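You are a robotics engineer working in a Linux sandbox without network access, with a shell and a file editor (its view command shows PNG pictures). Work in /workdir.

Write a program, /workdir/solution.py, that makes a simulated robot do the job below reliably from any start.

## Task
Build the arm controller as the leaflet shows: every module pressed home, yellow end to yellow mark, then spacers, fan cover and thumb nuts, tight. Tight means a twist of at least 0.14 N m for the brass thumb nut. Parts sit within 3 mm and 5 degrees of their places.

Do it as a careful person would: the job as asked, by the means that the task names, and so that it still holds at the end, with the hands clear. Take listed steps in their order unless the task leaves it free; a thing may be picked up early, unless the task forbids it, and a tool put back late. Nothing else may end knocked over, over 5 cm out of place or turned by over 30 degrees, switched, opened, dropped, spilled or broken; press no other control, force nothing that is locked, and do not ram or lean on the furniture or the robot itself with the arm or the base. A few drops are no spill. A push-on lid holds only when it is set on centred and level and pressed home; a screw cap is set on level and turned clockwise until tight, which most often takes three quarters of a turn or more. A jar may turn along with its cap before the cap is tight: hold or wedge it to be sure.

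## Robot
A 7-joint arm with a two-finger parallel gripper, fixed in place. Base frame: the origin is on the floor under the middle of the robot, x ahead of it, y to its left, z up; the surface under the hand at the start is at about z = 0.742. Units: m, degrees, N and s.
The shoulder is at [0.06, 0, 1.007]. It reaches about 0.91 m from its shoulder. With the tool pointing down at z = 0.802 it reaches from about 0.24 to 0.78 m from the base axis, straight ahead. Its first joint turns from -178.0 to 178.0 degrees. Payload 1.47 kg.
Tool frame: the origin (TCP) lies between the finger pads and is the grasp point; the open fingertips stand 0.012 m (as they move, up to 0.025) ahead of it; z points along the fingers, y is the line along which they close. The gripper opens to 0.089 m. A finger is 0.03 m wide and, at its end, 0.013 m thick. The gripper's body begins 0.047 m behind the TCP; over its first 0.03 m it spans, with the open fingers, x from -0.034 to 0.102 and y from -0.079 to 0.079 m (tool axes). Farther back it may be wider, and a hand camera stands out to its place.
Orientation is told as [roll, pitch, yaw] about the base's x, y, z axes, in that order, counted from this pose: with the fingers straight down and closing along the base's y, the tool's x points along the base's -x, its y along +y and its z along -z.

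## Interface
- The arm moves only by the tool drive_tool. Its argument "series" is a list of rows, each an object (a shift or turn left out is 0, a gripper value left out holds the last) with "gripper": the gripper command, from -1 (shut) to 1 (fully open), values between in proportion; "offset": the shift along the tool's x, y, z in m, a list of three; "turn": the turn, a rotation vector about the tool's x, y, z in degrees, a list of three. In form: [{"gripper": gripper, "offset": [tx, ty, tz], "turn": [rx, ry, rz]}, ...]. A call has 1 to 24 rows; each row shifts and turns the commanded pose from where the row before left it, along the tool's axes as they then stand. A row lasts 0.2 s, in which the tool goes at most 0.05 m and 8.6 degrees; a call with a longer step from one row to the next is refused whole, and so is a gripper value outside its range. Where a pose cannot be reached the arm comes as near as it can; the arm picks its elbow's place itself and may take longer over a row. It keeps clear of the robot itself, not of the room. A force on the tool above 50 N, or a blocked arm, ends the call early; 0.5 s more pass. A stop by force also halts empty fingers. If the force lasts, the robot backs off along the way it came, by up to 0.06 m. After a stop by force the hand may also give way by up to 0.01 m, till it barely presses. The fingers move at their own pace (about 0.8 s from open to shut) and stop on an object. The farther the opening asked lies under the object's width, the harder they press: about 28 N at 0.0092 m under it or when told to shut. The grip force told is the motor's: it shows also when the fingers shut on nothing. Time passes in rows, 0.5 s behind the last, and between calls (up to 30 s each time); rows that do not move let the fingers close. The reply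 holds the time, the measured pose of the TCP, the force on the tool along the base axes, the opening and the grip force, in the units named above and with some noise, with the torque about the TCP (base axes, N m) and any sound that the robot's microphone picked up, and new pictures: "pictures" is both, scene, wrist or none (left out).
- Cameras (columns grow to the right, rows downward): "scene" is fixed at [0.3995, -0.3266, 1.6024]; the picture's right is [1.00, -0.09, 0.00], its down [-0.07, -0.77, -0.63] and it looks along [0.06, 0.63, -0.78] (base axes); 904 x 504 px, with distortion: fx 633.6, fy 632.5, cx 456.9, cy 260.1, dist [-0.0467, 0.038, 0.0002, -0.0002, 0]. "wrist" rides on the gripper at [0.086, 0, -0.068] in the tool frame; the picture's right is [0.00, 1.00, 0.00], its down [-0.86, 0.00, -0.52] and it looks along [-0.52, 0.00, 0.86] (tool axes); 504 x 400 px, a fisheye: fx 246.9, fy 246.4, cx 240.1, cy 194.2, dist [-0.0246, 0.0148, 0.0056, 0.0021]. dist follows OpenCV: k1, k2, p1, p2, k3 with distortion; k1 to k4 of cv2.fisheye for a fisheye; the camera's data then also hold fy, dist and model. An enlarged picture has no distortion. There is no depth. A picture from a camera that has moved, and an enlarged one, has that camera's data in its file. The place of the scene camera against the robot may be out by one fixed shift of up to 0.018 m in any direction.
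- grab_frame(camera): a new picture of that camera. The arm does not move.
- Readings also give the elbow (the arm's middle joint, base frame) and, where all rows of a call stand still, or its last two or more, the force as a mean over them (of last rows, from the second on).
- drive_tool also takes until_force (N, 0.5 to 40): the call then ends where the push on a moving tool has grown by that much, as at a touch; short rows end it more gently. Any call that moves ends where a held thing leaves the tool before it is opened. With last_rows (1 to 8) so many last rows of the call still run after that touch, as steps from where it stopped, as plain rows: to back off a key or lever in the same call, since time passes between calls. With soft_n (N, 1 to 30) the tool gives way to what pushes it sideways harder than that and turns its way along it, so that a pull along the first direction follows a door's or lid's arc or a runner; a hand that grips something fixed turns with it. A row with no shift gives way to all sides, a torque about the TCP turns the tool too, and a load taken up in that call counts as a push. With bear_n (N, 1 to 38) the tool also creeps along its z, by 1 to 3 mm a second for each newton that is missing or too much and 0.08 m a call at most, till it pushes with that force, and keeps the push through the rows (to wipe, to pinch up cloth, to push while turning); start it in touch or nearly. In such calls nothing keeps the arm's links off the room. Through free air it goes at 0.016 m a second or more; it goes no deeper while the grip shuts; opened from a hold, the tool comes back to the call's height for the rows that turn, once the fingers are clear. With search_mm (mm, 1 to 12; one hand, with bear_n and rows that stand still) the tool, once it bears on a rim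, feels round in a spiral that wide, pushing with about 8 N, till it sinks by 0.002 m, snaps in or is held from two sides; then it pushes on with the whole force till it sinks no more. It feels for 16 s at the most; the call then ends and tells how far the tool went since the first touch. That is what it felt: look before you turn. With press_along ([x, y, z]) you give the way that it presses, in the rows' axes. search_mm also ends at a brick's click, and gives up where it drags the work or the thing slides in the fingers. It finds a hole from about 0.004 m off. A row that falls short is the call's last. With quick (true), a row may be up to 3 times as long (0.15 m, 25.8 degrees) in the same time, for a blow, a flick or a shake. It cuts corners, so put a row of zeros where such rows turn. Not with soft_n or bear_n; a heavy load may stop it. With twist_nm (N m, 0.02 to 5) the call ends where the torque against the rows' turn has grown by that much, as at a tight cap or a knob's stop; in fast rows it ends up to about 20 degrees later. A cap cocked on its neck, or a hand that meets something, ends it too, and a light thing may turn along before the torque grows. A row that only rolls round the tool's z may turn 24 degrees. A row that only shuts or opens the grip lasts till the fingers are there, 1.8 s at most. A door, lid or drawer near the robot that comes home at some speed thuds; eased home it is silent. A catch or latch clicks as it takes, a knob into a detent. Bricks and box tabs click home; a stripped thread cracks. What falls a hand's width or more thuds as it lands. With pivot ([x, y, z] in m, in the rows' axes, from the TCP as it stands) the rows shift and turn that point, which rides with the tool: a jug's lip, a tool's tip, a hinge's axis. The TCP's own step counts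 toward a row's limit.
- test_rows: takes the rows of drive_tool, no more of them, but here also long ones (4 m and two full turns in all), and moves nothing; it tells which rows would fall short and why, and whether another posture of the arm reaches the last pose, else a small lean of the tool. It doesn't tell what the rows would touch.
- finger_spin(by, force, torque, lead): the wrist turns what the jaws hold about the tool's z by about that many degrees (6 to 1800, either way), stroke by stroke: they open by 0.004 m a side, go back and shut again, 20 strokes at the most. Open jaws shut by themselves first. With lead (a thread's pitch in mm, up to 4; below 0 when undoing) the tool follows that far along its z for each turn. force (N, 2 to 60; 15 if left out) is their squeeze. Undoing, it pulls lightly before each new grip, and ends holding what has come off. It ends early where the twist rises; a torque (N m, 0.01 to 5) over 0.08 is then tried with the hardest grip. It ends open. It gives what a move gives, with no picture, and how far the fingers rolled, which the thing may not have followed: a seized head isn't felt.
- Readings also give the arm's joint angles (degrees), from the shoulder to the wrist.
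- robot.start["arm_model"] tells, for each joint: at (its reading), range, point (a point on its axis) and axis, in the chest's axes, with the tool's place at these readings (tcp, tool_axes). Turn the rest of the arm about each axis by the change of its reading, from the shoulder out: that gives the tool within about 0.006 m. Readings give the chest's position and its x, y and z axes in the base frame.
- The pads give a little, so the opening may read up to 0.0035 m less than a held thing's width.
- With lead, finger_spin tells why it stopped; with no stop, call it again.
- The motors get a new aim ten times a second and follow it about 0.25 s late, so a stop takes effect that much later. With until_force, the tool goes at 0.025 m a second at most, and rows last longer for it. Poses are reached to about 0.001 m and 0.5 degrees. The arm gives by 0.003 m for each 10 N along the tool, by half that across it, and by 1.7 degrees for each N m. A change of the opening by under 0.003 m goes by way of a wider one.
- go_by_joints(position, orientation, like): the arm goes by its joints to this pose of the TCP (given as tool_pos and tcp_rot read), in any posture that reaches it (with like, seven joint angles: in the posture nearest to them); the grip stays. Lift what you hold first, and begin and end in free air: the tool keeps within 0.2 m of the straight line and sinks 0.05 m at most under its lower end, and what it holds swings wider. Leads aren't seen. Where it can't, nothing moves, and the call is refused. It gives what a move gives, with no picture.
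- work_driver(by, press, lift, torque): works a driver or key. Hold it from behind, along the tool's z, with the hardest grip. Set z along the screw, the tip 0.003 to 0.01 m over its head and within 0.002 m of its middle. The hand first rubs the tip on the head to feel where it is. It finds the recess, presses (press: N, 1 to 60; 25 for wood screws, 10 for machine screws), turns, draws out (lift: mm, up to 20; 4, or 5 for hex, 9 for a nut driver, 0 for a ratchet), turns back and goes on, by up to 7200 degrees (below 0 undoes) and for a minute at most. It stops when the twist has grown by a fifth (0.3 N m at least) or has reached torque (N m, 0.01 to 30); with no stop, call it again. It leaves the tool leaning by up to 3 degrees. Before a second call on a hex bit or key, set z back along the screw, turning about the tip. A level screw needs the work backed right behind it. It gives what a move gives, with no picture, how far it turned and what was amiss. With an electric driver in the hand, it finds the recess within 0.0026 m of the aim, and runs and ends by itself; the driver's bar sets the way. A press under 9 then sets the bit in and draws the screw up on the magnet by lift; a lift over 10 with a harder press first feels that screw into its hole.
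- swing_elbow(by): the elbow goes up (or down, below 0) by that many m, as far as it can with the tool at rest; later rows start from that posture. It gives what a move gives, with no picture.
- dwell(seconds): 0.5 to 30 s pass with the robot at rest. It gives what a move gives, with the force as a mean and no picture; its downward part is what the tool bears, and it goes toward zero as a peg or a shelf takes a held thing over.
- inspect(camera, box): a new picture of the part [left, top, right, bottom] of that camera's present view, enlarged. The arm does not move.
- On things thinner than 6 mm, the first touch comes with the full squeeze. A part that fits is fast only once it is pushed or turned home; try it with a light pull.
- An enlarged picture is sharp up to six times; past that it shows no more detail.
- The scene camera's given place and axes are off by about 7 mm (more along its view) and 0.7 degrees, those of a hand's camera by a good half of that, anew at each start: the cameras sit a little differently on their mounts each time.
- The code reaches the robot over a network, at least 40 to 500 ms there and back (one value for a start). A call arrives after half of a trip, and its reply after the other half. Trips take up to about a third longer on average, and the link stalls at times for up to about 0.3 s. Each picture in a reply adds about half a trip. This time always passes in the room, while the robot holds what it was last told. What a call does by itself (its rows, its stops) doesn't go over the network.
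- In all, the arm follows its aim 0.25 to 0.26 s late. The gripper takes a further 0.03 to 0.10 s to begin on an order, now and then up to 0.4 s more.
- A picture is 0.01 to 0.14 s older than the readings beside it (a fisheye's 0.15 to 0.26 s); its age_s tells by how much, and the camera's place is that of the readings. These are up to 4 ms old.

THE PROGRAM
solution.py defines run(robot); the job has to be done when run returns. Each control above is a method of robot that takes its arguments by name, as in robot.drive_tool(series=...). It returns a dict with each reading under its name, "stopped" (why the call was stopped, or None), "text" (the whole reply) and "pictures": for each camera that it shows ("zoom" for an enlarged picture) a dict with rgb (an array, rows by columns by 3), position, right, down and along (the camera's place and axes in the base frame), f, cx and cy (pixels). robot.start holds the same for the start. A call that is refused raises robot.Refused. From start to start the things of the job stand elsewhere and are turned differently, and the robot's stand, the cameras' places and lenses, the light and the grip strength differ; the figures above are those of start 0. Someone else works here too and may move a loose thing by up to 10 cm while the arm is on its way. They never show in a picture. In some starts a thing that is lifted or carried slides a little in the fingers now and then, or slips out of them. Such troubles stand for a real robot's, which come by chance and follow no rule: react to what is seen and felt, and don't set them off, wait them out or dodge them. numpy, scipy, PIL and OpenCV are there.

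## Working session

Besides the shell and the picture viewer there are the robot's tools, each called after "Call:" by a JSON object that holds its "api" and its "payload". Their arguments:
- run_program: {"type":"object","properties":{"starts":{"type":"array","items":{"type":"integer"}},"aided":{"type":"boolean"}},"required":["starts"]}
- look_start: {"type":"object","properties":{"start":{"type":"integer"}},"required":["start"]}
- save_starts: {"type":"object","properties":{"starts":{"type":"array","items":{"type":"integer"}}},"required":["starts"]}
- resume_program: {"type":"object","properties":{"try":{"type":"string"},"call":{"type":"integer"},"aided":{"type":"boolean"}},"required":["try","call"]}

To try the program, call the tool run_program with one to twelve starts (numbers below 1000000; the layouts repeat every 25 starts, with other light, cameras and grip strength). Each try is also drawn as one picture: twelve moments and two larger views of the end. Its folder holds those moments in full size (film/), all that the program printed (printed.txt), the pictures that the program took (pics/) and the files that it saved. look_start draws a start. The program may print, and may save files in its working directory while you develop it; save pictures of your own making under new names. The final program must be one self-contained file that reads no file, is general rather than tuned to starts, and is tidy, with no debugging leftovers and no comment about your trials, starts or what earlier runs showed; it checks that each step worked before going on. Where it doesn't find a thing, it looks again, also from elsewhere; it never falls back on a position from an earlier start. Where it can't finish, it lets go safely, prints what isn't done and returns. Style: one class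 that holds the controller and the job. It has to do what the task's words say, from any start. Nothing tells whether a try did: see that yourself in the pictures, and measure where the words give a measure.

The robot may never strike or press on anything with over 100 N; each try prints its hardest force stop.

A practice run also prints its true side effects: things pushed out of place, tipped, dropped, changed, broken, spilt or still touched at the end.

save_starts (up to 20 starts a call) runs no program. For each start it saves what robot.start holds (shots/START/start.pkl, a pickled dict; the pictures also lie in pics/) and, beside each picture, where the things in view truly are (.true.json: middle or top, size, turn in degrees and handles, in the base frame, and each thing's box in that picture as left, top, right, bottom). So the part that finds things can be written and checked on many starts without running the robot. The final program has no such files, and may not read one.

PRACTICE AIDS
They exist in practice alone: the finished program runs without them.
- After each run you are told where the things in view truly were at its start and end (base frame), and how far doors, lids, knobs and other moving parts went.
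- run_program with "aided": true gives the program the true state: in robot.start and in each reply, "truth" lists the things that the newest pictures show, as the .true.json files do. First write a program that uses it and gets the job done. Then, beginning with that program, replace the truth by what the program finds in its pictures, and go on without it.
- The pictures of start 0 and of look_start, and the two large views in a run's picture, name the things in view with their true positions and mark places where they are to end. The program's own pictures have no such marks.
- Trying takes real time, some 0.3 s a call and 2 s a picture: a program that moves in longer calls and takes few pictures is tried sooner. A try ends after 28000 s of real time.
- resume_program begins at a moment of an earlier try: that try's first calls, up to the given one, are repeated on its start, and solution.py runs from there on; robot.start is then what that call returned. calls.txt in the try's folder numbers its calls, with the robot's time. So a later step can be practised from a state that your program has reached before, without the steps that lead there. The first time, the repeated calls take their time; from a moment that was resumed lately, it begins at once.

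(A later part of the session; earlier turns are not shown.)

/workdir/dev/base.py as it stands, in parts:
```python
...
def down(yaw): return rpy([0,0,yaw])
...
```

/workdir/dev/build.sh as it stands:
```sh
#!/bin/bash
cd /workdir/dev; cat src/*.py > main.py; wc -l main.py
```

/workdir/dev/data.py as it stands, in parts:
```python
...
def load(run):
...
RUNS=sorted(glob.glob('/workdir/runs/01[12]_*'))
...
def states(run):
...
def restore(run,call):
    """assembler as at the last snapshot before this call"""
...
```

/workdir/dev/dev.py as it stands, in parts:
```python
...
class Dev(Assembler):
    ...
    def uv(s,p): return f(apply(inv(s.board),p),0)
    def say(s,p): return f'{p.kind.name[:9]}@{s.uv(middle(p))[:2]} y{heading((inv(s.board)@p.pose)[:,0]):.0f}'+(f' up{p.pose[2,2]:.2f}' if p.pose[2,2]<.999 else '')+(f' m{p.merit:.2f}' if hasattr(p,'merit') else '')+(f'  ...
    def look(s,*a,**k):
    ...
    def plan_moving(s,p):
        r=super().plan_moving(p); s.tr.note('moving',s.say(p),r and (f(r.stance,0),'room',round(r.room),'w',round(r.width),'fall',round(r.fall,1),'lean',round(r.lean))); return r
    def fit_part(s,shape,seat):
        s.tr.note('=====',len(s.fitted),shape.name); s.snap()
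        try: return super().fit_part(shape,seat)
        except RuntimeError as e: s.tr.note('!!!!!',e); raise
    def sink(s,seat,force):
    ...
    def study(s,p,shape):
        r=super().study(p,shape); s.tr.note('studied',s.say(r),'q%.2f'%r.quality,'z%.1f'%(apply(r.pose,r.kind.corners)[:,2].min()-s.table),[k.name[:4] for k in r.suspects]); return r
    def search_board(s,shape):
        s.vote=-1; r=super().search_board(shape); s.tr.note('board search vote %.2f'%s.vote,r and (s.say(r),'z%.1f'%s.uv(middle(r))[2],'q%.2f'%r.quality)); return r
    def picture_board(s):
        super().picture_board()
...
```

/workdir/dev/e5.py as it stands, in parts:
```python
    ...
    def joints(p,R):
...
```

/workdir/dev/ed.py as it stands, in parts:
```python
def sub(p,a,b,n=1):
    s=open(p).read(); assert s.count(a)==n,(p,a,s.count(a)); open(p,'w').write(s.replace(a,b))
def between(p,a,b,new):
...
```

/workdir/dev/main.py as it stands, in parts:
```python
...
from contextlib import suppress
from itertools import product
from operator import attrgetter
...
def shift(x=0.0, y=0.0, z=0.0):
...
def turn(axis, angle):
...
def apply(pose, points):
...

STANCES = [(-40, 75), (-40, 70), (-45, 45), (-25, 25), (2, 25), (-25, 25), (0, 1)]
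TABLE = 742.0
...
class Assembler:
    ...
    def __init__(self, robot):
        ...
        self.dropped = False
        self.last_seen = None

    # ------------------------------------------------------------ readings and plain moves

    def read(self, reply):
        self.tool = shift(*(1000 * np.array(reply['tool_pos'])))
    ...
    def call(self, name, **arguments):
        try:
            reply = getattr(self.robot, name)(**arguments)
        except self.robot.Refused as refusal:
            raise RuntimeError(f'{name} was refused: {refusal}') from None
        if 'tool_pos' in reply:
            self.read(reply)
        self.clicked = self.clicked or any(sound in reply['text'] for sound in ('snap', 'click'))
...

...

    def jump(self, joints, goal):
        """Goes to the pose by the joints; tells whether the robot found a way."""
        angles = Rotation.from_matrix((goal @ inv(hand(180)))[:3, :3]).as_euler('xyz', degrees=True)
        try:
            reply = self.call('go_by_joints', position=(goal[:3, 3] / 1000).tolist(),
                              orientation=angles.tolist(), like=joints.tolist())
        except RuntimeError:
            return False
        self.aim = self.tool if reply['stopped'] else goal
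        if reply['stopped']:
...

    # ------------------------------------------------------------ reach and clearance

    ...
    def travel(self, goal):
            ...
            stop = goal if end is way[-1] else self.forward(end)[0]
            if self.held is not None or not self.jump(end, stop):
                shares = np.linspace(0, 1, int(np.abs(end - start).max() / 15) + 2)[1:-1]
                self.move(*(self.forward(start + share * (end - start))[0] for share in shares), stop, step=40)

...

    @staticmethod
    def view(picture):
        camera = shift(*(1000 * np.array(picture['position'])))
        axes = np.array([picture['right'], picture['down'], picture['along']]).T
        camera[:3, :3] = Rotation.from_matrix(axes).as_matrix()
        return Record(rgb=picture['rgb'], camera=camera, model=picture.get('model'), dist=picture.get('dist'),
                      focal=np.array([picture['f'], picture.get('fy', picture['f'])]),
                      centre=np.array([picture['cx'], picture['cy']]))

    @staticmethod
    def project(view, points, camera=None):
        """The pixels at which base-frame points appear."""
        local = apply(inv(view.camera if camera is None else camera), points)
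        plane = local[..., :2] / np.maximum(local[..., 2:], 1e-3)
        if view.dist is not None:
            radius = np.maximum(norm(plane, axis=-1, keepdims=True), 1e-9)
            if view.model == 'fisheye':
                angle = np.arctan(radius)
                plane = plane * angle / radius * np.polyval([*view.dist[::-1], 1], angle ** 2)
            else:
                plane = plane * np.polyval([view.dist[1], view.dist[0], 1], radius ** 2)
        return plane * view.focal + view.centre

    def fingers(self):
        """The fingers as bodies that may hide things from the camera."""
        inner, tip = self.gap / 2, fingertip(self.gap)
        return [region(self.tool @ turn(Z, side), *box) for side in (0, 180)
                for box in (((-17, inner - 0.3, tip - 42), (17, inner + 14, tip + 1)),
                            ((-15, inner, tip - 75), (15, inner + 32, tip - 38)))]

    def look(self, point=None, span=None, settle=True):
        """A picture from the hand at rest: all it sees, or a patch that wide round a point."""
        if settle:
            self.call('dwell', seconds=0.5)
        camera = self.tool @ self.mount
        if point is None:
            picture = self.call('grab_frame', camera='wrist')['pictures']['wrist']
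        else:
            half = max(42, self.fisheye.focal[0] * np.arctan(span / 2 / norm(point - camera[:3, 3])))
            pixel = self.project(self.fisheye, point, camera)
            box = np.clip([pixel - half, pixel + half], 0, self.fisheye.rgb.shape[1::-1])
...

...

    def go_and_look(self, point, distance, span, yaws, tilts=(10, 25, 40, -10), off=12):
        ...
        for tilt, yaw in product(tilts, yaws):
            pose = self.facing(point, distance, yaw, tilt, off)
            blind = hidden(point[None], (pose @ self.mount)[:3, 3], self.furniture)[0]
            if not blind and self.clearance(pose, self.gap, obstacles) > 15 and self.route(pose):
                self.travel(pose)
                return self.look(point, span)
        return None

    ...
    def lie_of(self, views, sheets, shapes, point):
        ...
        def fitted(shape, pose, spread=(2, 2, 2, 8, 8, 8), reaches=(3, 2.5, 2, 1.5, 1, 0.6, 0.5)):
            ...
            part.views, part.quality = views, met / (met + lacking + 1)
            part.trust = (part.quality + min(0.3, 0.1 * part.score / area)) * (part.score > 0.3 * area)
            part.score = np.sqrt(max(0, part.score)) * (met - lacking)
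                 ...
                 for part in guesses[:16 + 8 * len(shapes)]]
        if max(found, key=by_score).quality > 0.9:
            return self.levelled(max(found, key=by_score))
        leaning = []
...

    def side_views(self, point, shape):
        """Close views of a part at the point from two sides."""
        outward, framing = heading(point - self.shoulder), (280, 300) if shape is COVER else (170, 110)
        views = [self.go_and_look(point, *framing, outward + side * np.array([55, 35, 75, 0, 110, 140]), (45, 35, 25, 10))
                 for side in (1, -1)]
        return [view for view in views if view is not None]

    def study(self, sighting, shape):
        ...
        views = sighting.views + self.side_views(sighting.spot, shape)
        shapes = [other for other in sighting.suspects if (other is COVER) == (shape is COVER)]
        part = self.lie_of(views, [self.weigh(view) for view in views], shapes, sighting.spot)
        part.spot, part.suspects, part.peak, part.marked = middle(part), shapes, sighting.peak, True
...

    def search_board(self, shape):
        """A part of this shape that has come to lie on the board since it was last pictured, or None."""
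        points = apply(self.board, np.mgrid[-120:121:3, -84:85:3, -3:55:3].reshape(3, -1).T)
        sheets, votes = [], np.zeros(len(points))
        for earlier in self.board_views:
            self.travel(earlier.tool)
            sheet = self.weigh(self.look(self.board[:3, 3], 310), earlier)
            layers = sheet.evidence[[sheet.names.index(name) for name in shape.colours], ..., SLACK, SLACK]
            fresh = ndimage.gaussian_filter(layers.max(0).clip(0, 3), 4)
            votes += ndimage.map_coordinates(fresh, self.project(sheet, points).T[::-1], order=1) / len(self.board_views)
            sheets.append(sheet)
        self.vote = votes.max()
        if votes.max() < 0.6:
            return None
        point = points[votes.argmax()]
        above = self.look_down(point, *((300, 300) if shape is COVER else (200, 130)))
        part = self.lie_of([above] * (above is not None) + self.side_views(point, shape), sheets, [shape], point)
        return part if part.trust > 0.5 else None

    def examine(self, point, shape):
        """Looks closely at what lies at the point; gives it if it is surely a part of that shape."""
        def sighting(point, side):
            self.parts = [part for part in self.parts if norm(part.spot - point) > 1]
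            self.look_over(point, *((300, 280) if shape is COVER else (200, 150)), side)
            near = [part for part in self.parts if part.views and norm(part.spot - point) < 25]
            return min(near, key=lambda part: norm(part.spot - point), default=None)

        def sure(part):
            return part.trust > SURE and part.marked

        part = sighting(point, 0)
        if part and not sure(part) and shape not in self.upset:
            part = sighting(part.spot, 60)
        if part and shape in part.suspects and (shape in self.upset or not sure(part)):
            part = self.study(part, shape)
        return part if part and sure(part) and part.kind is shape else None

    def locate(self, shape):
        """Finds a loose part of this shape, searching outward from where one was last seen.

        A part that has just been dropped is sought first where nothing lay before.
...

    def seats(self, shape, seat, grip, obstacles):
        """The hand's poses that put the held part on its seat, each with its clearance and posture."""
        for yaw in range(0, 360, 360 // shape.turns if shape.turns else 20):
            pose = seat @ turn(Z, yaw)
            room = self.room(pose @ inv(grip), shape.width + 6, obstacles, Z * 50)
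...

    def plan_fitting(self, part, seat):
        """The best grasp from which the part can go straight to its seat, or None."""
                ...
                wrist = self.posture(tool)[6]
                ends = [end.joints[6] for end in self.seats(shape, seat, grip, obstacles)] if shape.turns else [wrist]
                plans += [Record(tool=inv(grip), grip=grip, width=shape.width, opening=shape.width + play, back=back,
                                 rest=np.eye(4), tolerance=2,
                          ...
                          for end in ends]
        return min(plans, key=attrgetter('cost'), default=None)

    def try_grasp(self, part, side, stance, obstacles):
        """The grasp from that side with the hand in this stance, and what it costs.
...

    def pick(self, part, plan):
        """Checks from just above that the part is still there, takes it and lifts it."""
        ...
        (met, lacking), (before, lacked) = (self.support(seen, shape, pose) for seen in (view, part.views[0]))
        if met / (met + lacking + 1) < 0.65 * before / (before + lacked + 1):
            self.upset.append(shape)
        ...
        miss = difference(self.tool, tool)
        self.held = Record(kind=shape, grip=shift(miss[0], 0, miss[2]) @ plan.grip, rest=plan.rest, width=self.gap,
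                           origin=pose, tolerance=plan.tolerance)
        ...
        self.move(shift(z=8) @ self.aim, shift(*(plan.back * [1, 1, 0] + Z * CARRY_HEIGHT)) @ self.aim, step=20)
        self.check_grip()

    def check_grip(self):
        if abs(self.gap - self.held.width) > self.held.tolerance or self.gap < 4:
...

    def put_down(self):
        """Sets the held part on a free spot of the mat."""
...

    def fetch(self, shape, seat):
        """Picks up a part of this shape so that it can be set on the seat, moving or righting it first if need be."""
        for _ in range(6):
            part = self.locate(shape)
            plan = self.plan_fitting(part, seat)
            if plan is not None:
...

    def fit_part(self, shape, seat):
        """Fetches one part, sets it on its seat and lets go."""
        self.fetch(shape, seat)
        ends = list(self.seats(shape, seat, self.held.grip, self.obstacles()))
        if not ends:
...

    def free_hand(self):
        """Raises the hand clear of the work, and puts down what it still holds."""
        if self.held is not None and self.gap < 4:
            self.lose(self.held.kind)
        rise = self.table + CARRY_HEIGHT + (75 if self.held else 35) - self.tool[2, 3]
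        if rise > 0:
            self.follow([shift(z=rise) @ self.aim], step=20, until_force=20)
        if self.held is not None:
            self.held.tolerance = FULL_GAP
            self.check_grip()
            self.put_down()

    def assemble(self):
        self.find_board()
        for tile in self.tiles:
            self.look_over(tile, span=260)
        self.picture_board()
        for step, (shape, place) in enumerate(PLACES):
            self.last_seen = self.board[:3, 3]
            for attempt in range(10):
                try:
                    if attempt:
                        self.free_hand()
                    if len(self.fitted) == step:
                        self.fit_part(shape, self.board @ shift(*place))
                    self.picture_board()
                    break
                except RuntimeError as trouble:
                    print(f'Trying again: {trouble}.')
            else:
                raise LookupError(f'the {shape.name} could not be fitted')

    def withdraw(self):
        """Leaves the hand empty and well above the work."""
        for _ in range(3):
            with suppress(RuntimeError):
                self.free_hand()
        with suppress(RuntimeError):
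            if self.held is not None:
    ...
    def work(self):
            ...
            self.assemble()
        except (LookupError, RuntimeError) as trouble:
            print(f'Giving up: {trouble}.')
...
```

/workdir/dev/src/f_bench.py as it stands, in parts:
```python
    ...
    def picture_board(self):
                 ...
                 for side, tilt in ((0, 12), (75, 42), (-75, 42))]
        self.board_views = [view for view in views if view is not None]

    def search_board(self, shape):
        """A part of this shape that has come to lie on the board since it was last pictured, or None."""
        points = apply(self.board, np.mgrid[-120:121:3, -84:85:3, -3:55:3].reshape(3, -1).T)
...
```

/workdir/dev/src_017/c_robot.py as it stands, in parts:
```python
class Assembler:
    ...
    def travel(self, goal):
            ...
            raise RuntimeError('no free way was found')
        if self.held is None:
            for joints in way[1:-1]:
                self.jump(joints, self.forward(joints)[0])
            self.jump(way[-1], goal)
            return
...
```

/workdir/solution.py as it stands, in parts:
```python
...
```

```bash
cd /workdir/dev; cp -r src src_018; cat > /tmp/e.py <<'E'
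from ed import *
# ---- robot
sub(C,"""        self.last_seen = None
""","""        self.last_seen = None
        self.seat = None
        self.swerve = 0
        self.mishaps = (RuntimeError, robot.Refused)
""")
sub(C,"""        try:
            reply = getattr(self.robot, name)(**arguments)
        except self.robot.Refused as refusal:
            raise RuntimeError(f'{name} was refused: {refusal}') from None
""","""        reply = getattr(self.robot, name)(**arguments)
""")
between(C,"    def jump(","    # ------------------------------------------------------------ reach",'''    def jump(self, joints, goal):
        angles = Rotation.from_matrix((goal @ inv(hand(180)))[:3, :3]).as_euler('xyz', degrees=True)
        stop = self.call('go_by_joints', position=(goal[:3, 3] / 1000).tolist(),
                         orientation=angles.tolist(), like=joints.tolist())['stopped']
        self.aim = self.tool if stop else goal
        if stop:
            raise RuntimeError(f'a move ended early: {stop}')

''')
sub(C,"""            if self.held is not None or not self.jump(end, stop):
""","""            if self.held is None:
                self.jump(end, stop)
            else:
""")
sub(C,"""                self.travel(pose)
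                return self.look(point, span)
""","""                with suppress(self.robot.Refused):
                    self.travel(pose)
                    return self.look(point, span)
""")
sub(C,"self.facing(point, distance, yaw, tilt, off)\n            blind","self.facing(point, distance, yaw + self.swerve, tilt, off)\n            blind")
# ---- find
sub(E,"min(0.3, 0.1 * part.score / area))","min(0.2, 0.1 * part.score / area - 0.1))")
sub(E,"        if max(found, key=by_score).quality > 0.9:\n","        if not 0.25 < max(found, key=by_score).quality < 0.9:\n")
# ---- bench
sub(F,"""        shapes = [other for other in sighting.suspects if (other is COVER) == (shape is COVER)]
""","""        shapes = [shape] + [other for other in sighting.suspects if other is not shape and COVER not in (shape, other)]
""")
between(F,"    def search_board(",None,'''    def search_board(self, shape):
        """A part of this shape that has come to lie on the board since it was last pictured, or None."""
        points = apply(self.board, np.mgrid[-120:121:3, -84:85:3, -3:55:3].reshape(3, -1).T)
        sheets, votes, found = [], [], []
        for earlier in self.board_views:
            self.travel(earlier.tool)
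            sheet = self.weigh(self.look(self.board[:3, 3], 310), earlier)
            layers = sheet.evidence[[sheet.names.index(name) for name in shape.colours], ..., SLACK, SLACK]
            fresh = ndimage.gaussian_filter(layers.max(0).clip(0, 3), 4)
            votes.append(ndimage.map_coordinates(fresh, self.project(sheet, points).T[::-1], order=1))
            sheets.append(sheet)
        votes = np.sort(votes, 0)[:-1].mean(0)
        if votes.max() < 0.6:
            return None
        point = points[votes.argmax()]
        for side in (0, 30, -30):
            above = self.look_down(point, *((300, 300) if shape is COVER else (200, 130)), side)
            if above is not None:
                self.scan(above)
                found.append(self.lie_of([above] + self.side_views(point, shape, side), sheets, [shape], point))
                if not 0.3 < found[-1].trust < SURE:
                    break
        part = max(found, key=attrgetter('trust'), default=None)
        if part is None or part.trust < DOUBTFUL:
            return None
        self.parts = [other for other in self.parts if norm(other.spot - middle(part)) > 14]
        return part

    def examine(self, point, shape):
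        """Looks closely at what lies at the point; gives it if it is surely a part of that shape."""
        def sighting(point, side):
            self.parts = [part for part in self.parts if norm(part.spot - point) > 1]
            self.look_over(point, *((300, 280) if shape is COVER else (200, 150)), side)
            near = [part for part in self.parts if part.views and norm(part.spot - point) < 25]
            return min(near, key=lambda part: norm(part.spot - point), default=None)

        def sure(part):
            return part.trust > SURE and part.marked

        part = sighting(point, 0)
        if part and not sure(part) and shape not in self.upset:
            part = sighting(part.spot, 60)
        if part and (not sure(part) or shape in part.suspects and shape in self.upset):
            part = self.study(part, shape)
        return part if part and sure(part) and part.kind is shape else None

    def locate(self, shape):
        """Finds a loose part of this shape, searching outward from where one was last seen.

        A part that has just been dropped is sought first where nothing lay before.
        """
        def known(part):
            return part.kind is shape and part.trust > SURE

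        def effort(part):
            distance = norm(part.spot - point)
            return distance / 100 if known(part) else (distance + 100) / part.peak

        point, dropped, self.dropped = self.last_seen, self.dropped, False
        part = self.search_board(shape) if shape in self.upset else None
        if part is not None:
            return part
        visited = [part.spot for part in self.parts if part.trust > SURE and (dropped or not known(part))]
        for side in (0, 50, -50):
            places = sorted([point] + self.tiles, key=lambda place: norm(place - point))
            for _ in range(40):
                leads = [part for part in self.parts if all(norm(part.spot - spot) > 12 for spot in visited)
                         and (shape in part.suspects or side and part.trust < SURE)]
                lead = min(leads, key=effort, default=None)
                if places and (lead is None or effort(lead) > norm(places[0] - point) + 100):
                    self.look_over(places.pop(0), side=side)
                elif lead is None:
                    break
                else:
                    visited.append(lead.spot)
                    part = self.examine(lead.spot, shape)
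                    if part is not None:
                        self.last_seen = part.spot
                        return part
                    if known(lead):
                        point = lead.spot
                        places = sorted([point] + self.tiles, key=lambda place: norm(place - point))
            visited = []
        raise LookupError(f'no {shape.name} was found')
''')
sub(F,"""    def side_views(self, point, shape):""","""    def side_views(self, point, shape, side=0):""")
sub(F,"""        outward, framing = heading(point - self.shoulder), (280, 300) if shape is COVER else (170, 110)
        views = [self.go_and_look(point, *framing, outward + side * np.array([55, 35, 75, 0, 110, 140]), (45, 35, 25, 10))
                 for side in (1, -1)]
""","""        outward, framing = heading(point - self.shoulder) + side, (280, 300) if shape is COVER else (170, 110)
        views = [self.go_and_look(point, *framing, outward + way * np.array([55, 35, 75, 0, 110, 140]), (45, 35, 25, 10))
                 for way in (1, -1)]
""")
# ---- grasp
sub(B,"STANCES = [(-40, 75), (-40, 70), (-45, 45), (-25, 25), (2, 25), (-25, 25), (0, 1)]","STANCES = [(-40, 75), (-45, 45), (-25, 25), (2, 25), (-25, 25), (0, 1)]")
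sub(G,"def seats(self, shape, seat, grip, obstacles):","def seats(self, shape, grip, obstacles):")
sub(G,"pose = seat @ turn(Z, yaw)","pose = self.seat @ turn(Z, yaw)")
sub(G,"def plan_fitting(self, part, seat):","def plan_fitting(self, part):")
sub(G,"self.seats(shape, seat, grip, obstacles)] if","self.seats(shape, grip, obstacles)] if")
between(G,"                plans += [Record(tool=inv(grip)","        return min(plans",'''                plans += [Record(kind=shape, tool=inv(grip), grip=grip, width=shape.width, opening=shape.width + play,
                                 back=back, rest=np.eye(4), final=np.eye(4), tolerance=2,
                                 cost=abs(wrist - self.joints[6]) + abs(end - wrist) - 40 * min(room, 10) - 30 * play)
                          for end in ends]
''')
between(G,"    def try_grasp(","    def pick(",'''    @staticmethod
    def ways_to_turn(part):
        """Each side from which the fingers can close on the part, with each way in which it can then come to lie."""
        shape, pose = part.kind, part.pose
        if shape.turns:
            lines = [pose[:3, 0], pose[:3, 1]]
        elif abs(pose[2, 2]) > 0.9:
            lines = [turn(Z, yaw)[:3, 0] for yaw in range(0, 180, 45)]
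        else:
            lines = [np.cross(Z, pose[:3, 2])]
        for line, side in product(lines + [pose[:3, 2]] * (shape is not SPACER), (90, -90)):
            yaw = heading(line) + side
            heights, ends = toppling(shape, pose, hand(yaw)[:3, 1])
            for end in np.unique(ends) if abs(line[2]) < 0.6 else []:
                final, basin = turn(hand(yaw)[:3, 1], end) @ pose, wrap(end) + wrap(np.flatnonzero(ends == end) - end)
                lean = np.degrees(np.arccos(np.clip(abs(final[2, 2]) if shape is SPACER else final[2, 2], -1, 1)))
                if abs(basin).min() < 100:
                    yield Record(yaw=yaw, slope=100 * abs(line[2]), falls=heights - heights[end], lean=lean,
                                 final=grounded(shape, final), basin=(basin.min(), basin.max()))

    def try_grasp(self, part, way, stance, obstacles):
        """The grasp for one way to turn the part with the hand in this stance, and what it costs.

        The stance tells how far the part is turned before it is put down, how the hand is tilted, askew and
        rolled when it takes it, how high and how far along the fingertips stand, and how steeply they come down.
        """
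        turned, tilt, skew, roll, raised, offset, steep = stance
        shape, pose, centre = part.kind, part.pose, shift(*middle(part))
        tips = hand(way.yaw) @ shift(offset) @ turn(Y, tilt)
        tips[2, 3] = apply(pose, shape.corners)[:, 2].min() - centre[2, 3] + raised + 16 * abs(np.sin(np.radians(tilt)))
        askew = centre @ turn(Z, skew) @ turn(hand(way.yaw)[:3, 0], roll)
        overlap, widths = 15, []
        for frame in (centre, askew):
            along, across, ahead = apply(inv(frame @ tips) @ pose, shape.edges[0]).T
            depth = np.minimum(15 - abs(along), -ahead)
            overlap = min(overlap, *((depth - 2.5 * (face.max() - face)).max() for face in (across, -across)))
            widths.append(2 * abs(across).max())
        width, opening = widths[0], widths[1] + 7
        square = tips @ shift(z=-fingertip(width))
        tool = askew @ square
        back = -50 * (tool @ turn(Y, -steep * tilt))[:3, 2]
        room = min(self.room(tool, opening, obstacles, back), self.clearance(tool, width, obstacles[:-1]) + 1, 2 * (overlap - 3))
        grip, rest = inv(centre @ square) @ pose, grounded(shape, turn(tips[:3, 1], turned) @ pose)
        drop = max(0, 1.5 - self.clearance(shift(z=self.table) @ rest @ inv(grip), width, obstacles[-1:]))
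        fall, later = drop + way.falls[round(turned) % 360], tilt + turned
        risk = 4 * max(0, 12 - abs(turned - np.array(way.basin)).min()) + 4 * max(0, later - 55, -35 - later)
        cost = (abs(stance) @ [0, 0.3, 0.6, 1.5, 1, 0.3, 1] + 0.2 * abs(later) + width / 2 + way.slope + way.lean
                + 12 * fall + risk - 6 * min(room, 8) - 60 * min(room, 2))
        return Record(kind=shape, tool=inv(pose) @ tool, grip=grip, width=width, opening=opening, back=back, rest=rest,
                      final=way.final, tolerance=max(width - 5, 9), room=room, cost=cost, fall=fall, stance=stance)

    def plan_moving(self, part):
        """The best grasp by which the part can be put down elsewhere, as nearly upright as can be; or None."""
        obstacles = self.obstacles(part)

        def best_grasp(way):
            best = differential_evolution(lambda stance: self.try_grasp(part, way, stance, obstacles).cost,
                                          [way.basin] + STANCES, popsize=7, maxiter=40, tol=0, polish=False)
            return self.try_grasp(part, way, best.x, obstacles)

        def rank(way):
            return np.searchsorted([15, 60, 120], way.lean)

        for _, ways in groupby(sorted(self.ways_to_turn(part), key=rank), rank):
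            for plan in sorted(map(best_grasp, ways), key=attrgetter('cost')):
                if (plan.room > -0.5 and plan.fall < 7 and self.reachable(part.pose @ plan.tool, plan.back)
                        and (part.kind is COVER or any(self.landings(plan, obstacles)))):
                    return plan
        return None

''')
sub(A,"from itertools import product","from itertools import groupby, product")
sub(G,"< 0.65 * before","< 0.4 * before")
between(G,"        self.held = Record(kind=shape, grip=shift(miss[0]","        self.check_grip()\n\n    def check_grip",'''        self.held = Record(**{**vars(plan), 'grip': shift(miss[0], 0, miss[2]) @ plan.grip, 'width': self.gap, 'origin': pose})
        if not -plan.tolerance < self.gap - plan.width < 3 or self.follow([shift(z=10) @ self.aim], until_force=12):
            self.let_go(plan.back)
            self.lose(shape)
            raise RuntimeError(f'the {shape.name} did not come up in the fingers as it should')
        self.move(shift(*(plan.back * [1, 1, 0] + Z * (CARRY_HEIGHT - 10))) @ self.aim, step=20)
''')
between(G,"    def put_down(",None,'''    def landings(self, held, obstacles):
        """Where a part that is held in this way can be put down; first the places from which it can be fitted."""
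        outward = heading(held.rest[:3, 2] + 0.2 * np.cross(Z, (held.rest @ inv(held.grip))[:3, 1]))
        for choosy, spot, side in product((True, False), self.free_spots()[:600:5], (0, 45, -45, 90, -90, 135, -135, 180)):
            place = shift(*spot) @ turn(Z, heading(spot) - outward + side)
            landing = self.landing(held, place @ held.rest, place @ held.final)
            if (self.clearance(landing.tool, held.width + 7, obstacles[:-1]) > 8 and self.reachable(landing.tool, Z * CARRY_HEIGHT)
                    and self.room(shift(z=10) @ landing.tool, held.width + 7, obstacles, landing.back) > 5
                    and not (choosy and held.final[2, 2] > 0.97 and self.plan_fitting(landing) is None)):
                yield landing

    @staticmethod
    def landing(held, pose, final):
        """A part that is let go in one pose and comes to lie in another, with the hand's pose and its way back."""
        tool = pose @ inv(held.grip)
        return Record(kind=held.kind, pose=final, trust=1.0, spot=apply(final, held.kind.middle), suspects=[held.kind],
                      views=[], tool=tool, back=50 * (Z - tool[:3, 2]) / norm(Z - tool[:3, 2]))

    def put_down(self):
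        """Sets the held part on a free spot of the mat; the cover goes back to where it was."""
        held = self.held
        landings = [self.landing(held, held.origin, held.origin)] if held.kind is COVER else self.landings(held, self.obstacles())
        landing = next((landing for landing in landings if self.route(shift(z=CARRY_HEIGHT) @ landing.tool)), None)
        if landing is None:
            raise RuntimeError(f'there is no room to put the {held.kind.name} down')
        self.travel(shift(z=CARRY_HEIGHT) @ landing.tool)
        self.move(shift(z=25) @ landing.tool, step=20)
        self.check_grip()
        self.follow([shift(z=-8) @ landing.tool], until_force=2.5)
        self.last_seen = landing.spot
        self.upset.append(held.kind)
        self.parts.append(landing)
        if self.tool[2, 3] > landing.tool[2, 3] + 13:
            raise RuntimeError(f'something lies where the {held.kind.name} was to go')
        self.let_go(landing.back)
''')
# ---- job
sub(H,"def fetch(self, shape, seat):","def fetch(self, shape):")
sub(H,"set on the seat, moving","set on its seat, moving")
sub(H,"self.plan_fitting(part, seat)","self.plan_fitting(part)")
sub(H,"""    def fit_part(self, shape, seat):""","""    def fit_part(self, shape):""")
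sub(H,"self.fetch(shape, seat)","self.fetch(shape)")
sub(H,"self.seats(shape, seat, self.held","self.seats(shape, self.held")
between(H,"    def free_hand(","    def withdraw(",'''    def free_hand(self):
        """Raises the hand clear of the work, and puts down what it still holds."""
        held = self.held
        rise = self.table + CARRY_HEIGHT + (75 if held and self.gap > 4 else 35) - self.tool[2, 3]
        if held and (self.gap <= 4 or rise > 0 and self.follow([shift(z=rise) @ self.aim], until_force=20)):
            self.grip(max(self.gap, held.width) + 7)
            self.lose(held.kind)
        if self.held:
            held.tolerance = FULL_GAP
            self.check_grip()
            self.put_down()
        elif self.tool[2, 3] < self.table + CARRY_HEIGHT + 35:
            self.follow([shift(z=self.table + CARRY_HEIGHT + 35 - self.tool[2, 3]) @ self.aim], until_force=20)

    def take_step(self, shape, place):
        """Fits the next part, and tries anew, looking from other sides, whenever something goes wrong."""
        self.seat, self.last_seen, step = self.board @ shift(*place), self.board[:3, 3], len(self.fitted)
        for attempt, self.swerve in enumerate((0, 0, 20, -20, 40, -40) * 2):
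            try:
                if attempt:
                    self.free_hand()
                if len(self.fitted) == step:
                    self.fit_part(shape)
                self.picture_board()
                return
            except self.mishaps as trouble:
                print(f'Trying again: {trouble}.')
        raise LookupError(f'the {shape.name} could not be fitted')

    def assemble(self):
        self.find_board()
        for tile in self.tiles:
            self.look_over(tile, span=260)
        self.picture_board()
        for shape, place in PLACES:
            self.take_step(shape, place)

''')
sub(H,"suppress(RuntimeError)","suppress(*self.mishaps)",2)
sub(H,"except (LookupError, RuntimeError) as","except (LookupError, *self.mishaps) as")
D_='/workdir/dev/dev.py'
sub(D_,"'lean',round(r.lean)))","'up',round(r.final[2,2],2)))")
sub(D_,"def fit_part(s,shape,seat):","def fit_part(s,shape):")
sub(D_,"super().fit_part(shape,seat)\n        except RuntimeError as e","super().fit_part(shape)\n        except s.mishaps as e")
sub(D_,"s.vote=-1; r=super().search_board(shape); s.tr.note('board search vote %.2f'%s.vote,","r=super().search_board(shape); s.tr.note('board search',")
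sub(D_,"    def picture_board(s):","""    def lie_of(s,views,sheets,shapes,point):
        r=super().lie_of(views,sheets,shapes,point)
        if sys._getframe(1).f_code.co_name=='search_board': s.tr.note('vote %.2f'%sys._getframe(1).f_locals['votes'].max(),s.uv(point),s.say(r),'q%.2f'%r.quality)
        return r
    def picture_board(s):""")
E
PYTHONPATH=. python /tmp/e.py && ./build.sh; python -m pyflakes main.py 2>&1 | head
```

```text
1517 main.py
python3.13: No module named pyflakes
```

```bash
cd /workdir/dev; cat > /tmp/e.py <<'E'
from ed import *
sub(F,"""                        point = lead.spot
                        places = sorted([point] + self.tiles, key=lambda place: norm(place - point))
""","""                        point = lead.spot
                        places = sorted(self.tiles, key=lambda place: norm(place - point))
                        self.look_over(point)
""")
sub(F,"""        self.board_views = [view for view in views if view is not None]
""","""        self.board_views = [view for view in views if view is not None]
        if len(self.board_views) < 2:
            raise RuntimeError('there is no clear view of the board')
""")
sub(H,"""        for attempt, self.swerve in enumerate((0, 0, 20, -20, 40, -40) * 2):
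            try:
""","""        for attempt, swerve in enumerate((0, 0, 20, -20, 40, -40) * 2):
            self.swerve = swerve
            try:
""")
E
PYTHONPATH=. python /tmp/e.py && ./build.sh; cat > /workdir/tmp/g5.py <<'E'
# offline chains: random lying parts on the mat
import os; os.environ['OMP_NUM_THREADS']=os.environ['OPENBLAS_NUM_THREADS']='1'
import sys; sys.path.insert(0,'/workdir/dev')
from data import *
import data,time
data.run_views=lambda run:dict(pickle.load(open(f'/workdir/runs/{run}/views.pkl','rb')),start=int(run.split('start')[1]))
rng=np.random.default_rng(int(sys.argv[1])); RUNS=[r.split('/')[-1] for r in sorted(glob.glob('/workdir/runs/018*'))]
def chain(a,part,log):
    for k in range(4):
        if a.plan_fitting(part) is not None: return True
        t=time.time(); p=a.plan_moving(part)
        if p is None: log.append('NOPLAN'); return False
        l=next(a.landings(p,a.obstacles(part))); log.append(f"{p.stance.round().astype(int).tolist()} r{p.room:.0f} f{p.fall:.1f} up{p.final[2,2]:.2f} {time.time()-t:.0f}s")
        part=l
        if part.kind is SPACER and part.pose[2,2]<-.9: part.pose=shift(*part.pose[:2,3],a.table)
    return False
T0=time.time()
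while time.time()-T0<float(sys.argv[2]):
    run=rng.choice(RUNS); S=states(run); n,s=S[rng.integers(len(S))]; D,a=restore(run,n)
    if len(a.fitted)>=20 or a.board is None: continue
    K,place=PLACES[len(a.fitted)]
    if K is COVER: continue
    a.seat=a.board@shift(*place); R=rests(K); rest=R[rng.integers(len(R))]
    for _ in range(50):
        uv=rng.uniform([-300,-150],[300,170]); pose=shift(*apply(a.board,(*uv,-BOARD_HEIGHT)))@turn(Z,rng.uniform(0,360))@rest
        ob=a.obstacles()[:-1]; P=apply(pose,K.skin)
        if (ob[...,:3]@P.T+ob[...,3:]).max(1).min()>0.5: break
    part=Record(kind=K,pose=pose); log=[]; ok=chain(a,part,log)
    print(run[-3:],n,K.name[:8],uv.round().tolist(),'r%.0f'%norm(pose[:2,3]),'up%.2f'%pose[2,2],'OK' if ok else 'FAIL',*log,flush=True)
    if not ok: pickle.dump((run,n,K.name,pose),open(f'/workdir/tmp/fail_{run[-3:]}_{n}_{int(uv[0])}.pkl','wb'))
E
cd /workdir; (python tmp/g5.py 1 200 > tmp/o1.txt 2>&1 & python tmp/g5.py 2 200 > tmp/o2.txt 2>&1; wait); cat tmp/o1.txt tmp/o2.txt | cut -c1-220
```

```text
1521 main.py
Traceback (most recent call last):
  File "/workdir/tmp/g5.py", line 19, in <module>
    run=rng.choice(RUNS); S=states(run); n,s=S[rng.integers(len(S))]; D,a=restore(run,n)
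                                                                          ~~~~~~~^^^^^^^
  File "/workdir/dev/data.py", line 53, in restore
    D=run_views(run); a=asm(D); n,s=[x for x in states(run) if x[0]<=call][-1]
                        ~~~^^^
  File "/workdir/dev/data.py", line 14, in asm
    st=pickle.load(open(f'/workdir/shots/{D["start"]%25}/start.pkl','rb')); a=Assembler(Record(start=st)); a.mount=D['mount']; return a
                                                                              ~~~~~~~~~^^^^^^^^^^^^^^^^^^
  File "/workdir/dev/main.py", line 316, in __init__
    self.mishaps = (RuntimeError, robot.Refused)
                                  ^^^^^^^^^^^^^
AttributeError: 'types.SimpleNamespace' object has no attribute 'Refused'
Traceback (most recent call last):
  File "/workdir/tmp/g5.py", line 19, in <module>
    run=rng.choice(RUNS); S=states(run); n,s=S[rng.integers(len(S))]; D,a=restore(run,n)
                                                                          ~~~~~~~^^^^^^^
  File "/workdir/dev/data.py", line 53, in restore
    D=run_views(run); a=asm(D); n,s=[x for x in states(run) if x[0]<=call][-1]
                        ~~~^^^
  File "/workdir/dev/data.py", line 14, in asm
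    st=pickle.load(open(f'/workdir/shots/{D["start"]%25}/start.pkl','rb')); a=Assembler(Record(start=st)); a.mount=D['mount']; return a
                                                                              ~~~~~~~~~^^^^^^^^^^^^^^^^^^
  File "/workdir/dev/main.py", line 316, in __init__
    self.mishaps = (RuntimeError, robot.Refused)
                                  ^^^^^^^^^^^^^
AttributeError: 'types.SimpleNamespace' object has no attribute 'Refused'
```

```bash
cd /workdir; sed -i 's/Assembler(Record(start=st))/Assembler(Record(start=st,Refused=KeyError))/' dev/data.py; (python tmp/g5.py 1 200 > tmp/o1.txt 2>&1 & python tmp/g5.py 2 200 > tmp/o2.txt 2>&1; wait); cat tmp/o1.txt tmp/o2.txt | grep -v "up1.00 OK$" | cut -c1-220; cat tmp/o[12].txt | wc -l
```

```text
129 1127 purple d [-214.0, 154.0] r674 up-0.16 OK [73, -25, 15, 0, 7, -2, 1] r2 f2.8 up1.00 12s
137 1597 orange r [197.0, -19.0] r629 up0.00 OK [-79, 44, 0, 0, 3, 0, 0] r8 f1.0 up1.00 18s
125 56 red driv [150.0, -60.0] r543 up-0.45 OK [85, -30, 0, 0, 3, 0, 0] r8 f4.2 up1.00 16s
134 232 red driv [277.0, 82.0] r747 up-0.45 OK [73, 1, 4, 0, 10, 12, 1] r3 f4.5 up1.00 12s
137 567 purple d [74.0, 99.0] r702 up-0.16 OK [73, -19, 2, 0, 8, -1, 1] r8 f2.8 up1.00 19s
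126 1096 orange r [-211.0, 112.0] r649 up0.00 OK [90, -37, 0, 0, 3, 4, 0] r9 f0.0 up1.00 19s
134 1547 black ra [181.0, -89.0] r568 up-0.00 OK [59, -5, 42, 0, 13, 3, 0] r8 f5.1 up1.00 14s
126 372 purple d [-136.0, -148.0] r362 up-0.45 OK [0, 0, 0, 0, 2, -16, 0] r4 f0.0 up-0.45 65s [88, -33, 0, 0, 3, 0, 1] r8 f4.0 up1.00 13s
127 1972 teal pow [-131.0, -81.0] r341 up-0.78 OK [19, -1, 0, 0, 9, -1, 1] r7 f0.0 up-0.53 60s [93, -38, 0, 0, 2, 2, 0] r6 f3.1 up1.00 11s
127 1631 red driv [80.0, 160.0] r605 up-0.21 OK [81, -26, 0, 0, 2, 2, 0] r4 f1.6 up1.00 21s
129 761 purple d [108.0, 122.0] r676 up1.00 OK [1, 1, 1, 5, 4, -1, 0] r4 f0.1 up1.00 33s
126 668 teal pow [198.0, 9.0] r605 up-0.78 OK [17, -17, 0, 0, 3, -11, 1] r4 f0.0 up-0.53 93s [92, -37, 0, 0, 2, 2, 1] r7 f3.2 up1.00 17s
132 394 purple d [-170.0, -118.0] r446 up-0.16 OK [86, -31, 1, 0, 3, 2, 0] r8 f1.8 up1.00 18s
130 1080 orange r [-26.0, 137.0] r611 up-1.00 OK [-62, 47, -20, 0, 4, 9, 0] r0 f2.9 up0.00 85s [85, -34, -1, 0, 3, 2, 0] r8 f0.5 up1.00 16s
15
```

```bash
cd /workdir; rm -rf runs/01[67]*/pics runs/01[67]*/film; printf "import sys\nsys.path.insert(0,'/workdir/dev')\nfrom dev import run\n" > solution.py; cp dev/main.py dev/main_019.py; free -m | head -2
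```

```text
               total        used        free      shared  buff/cache   available
Mem:            3991         351        3476          13         399        3640
```

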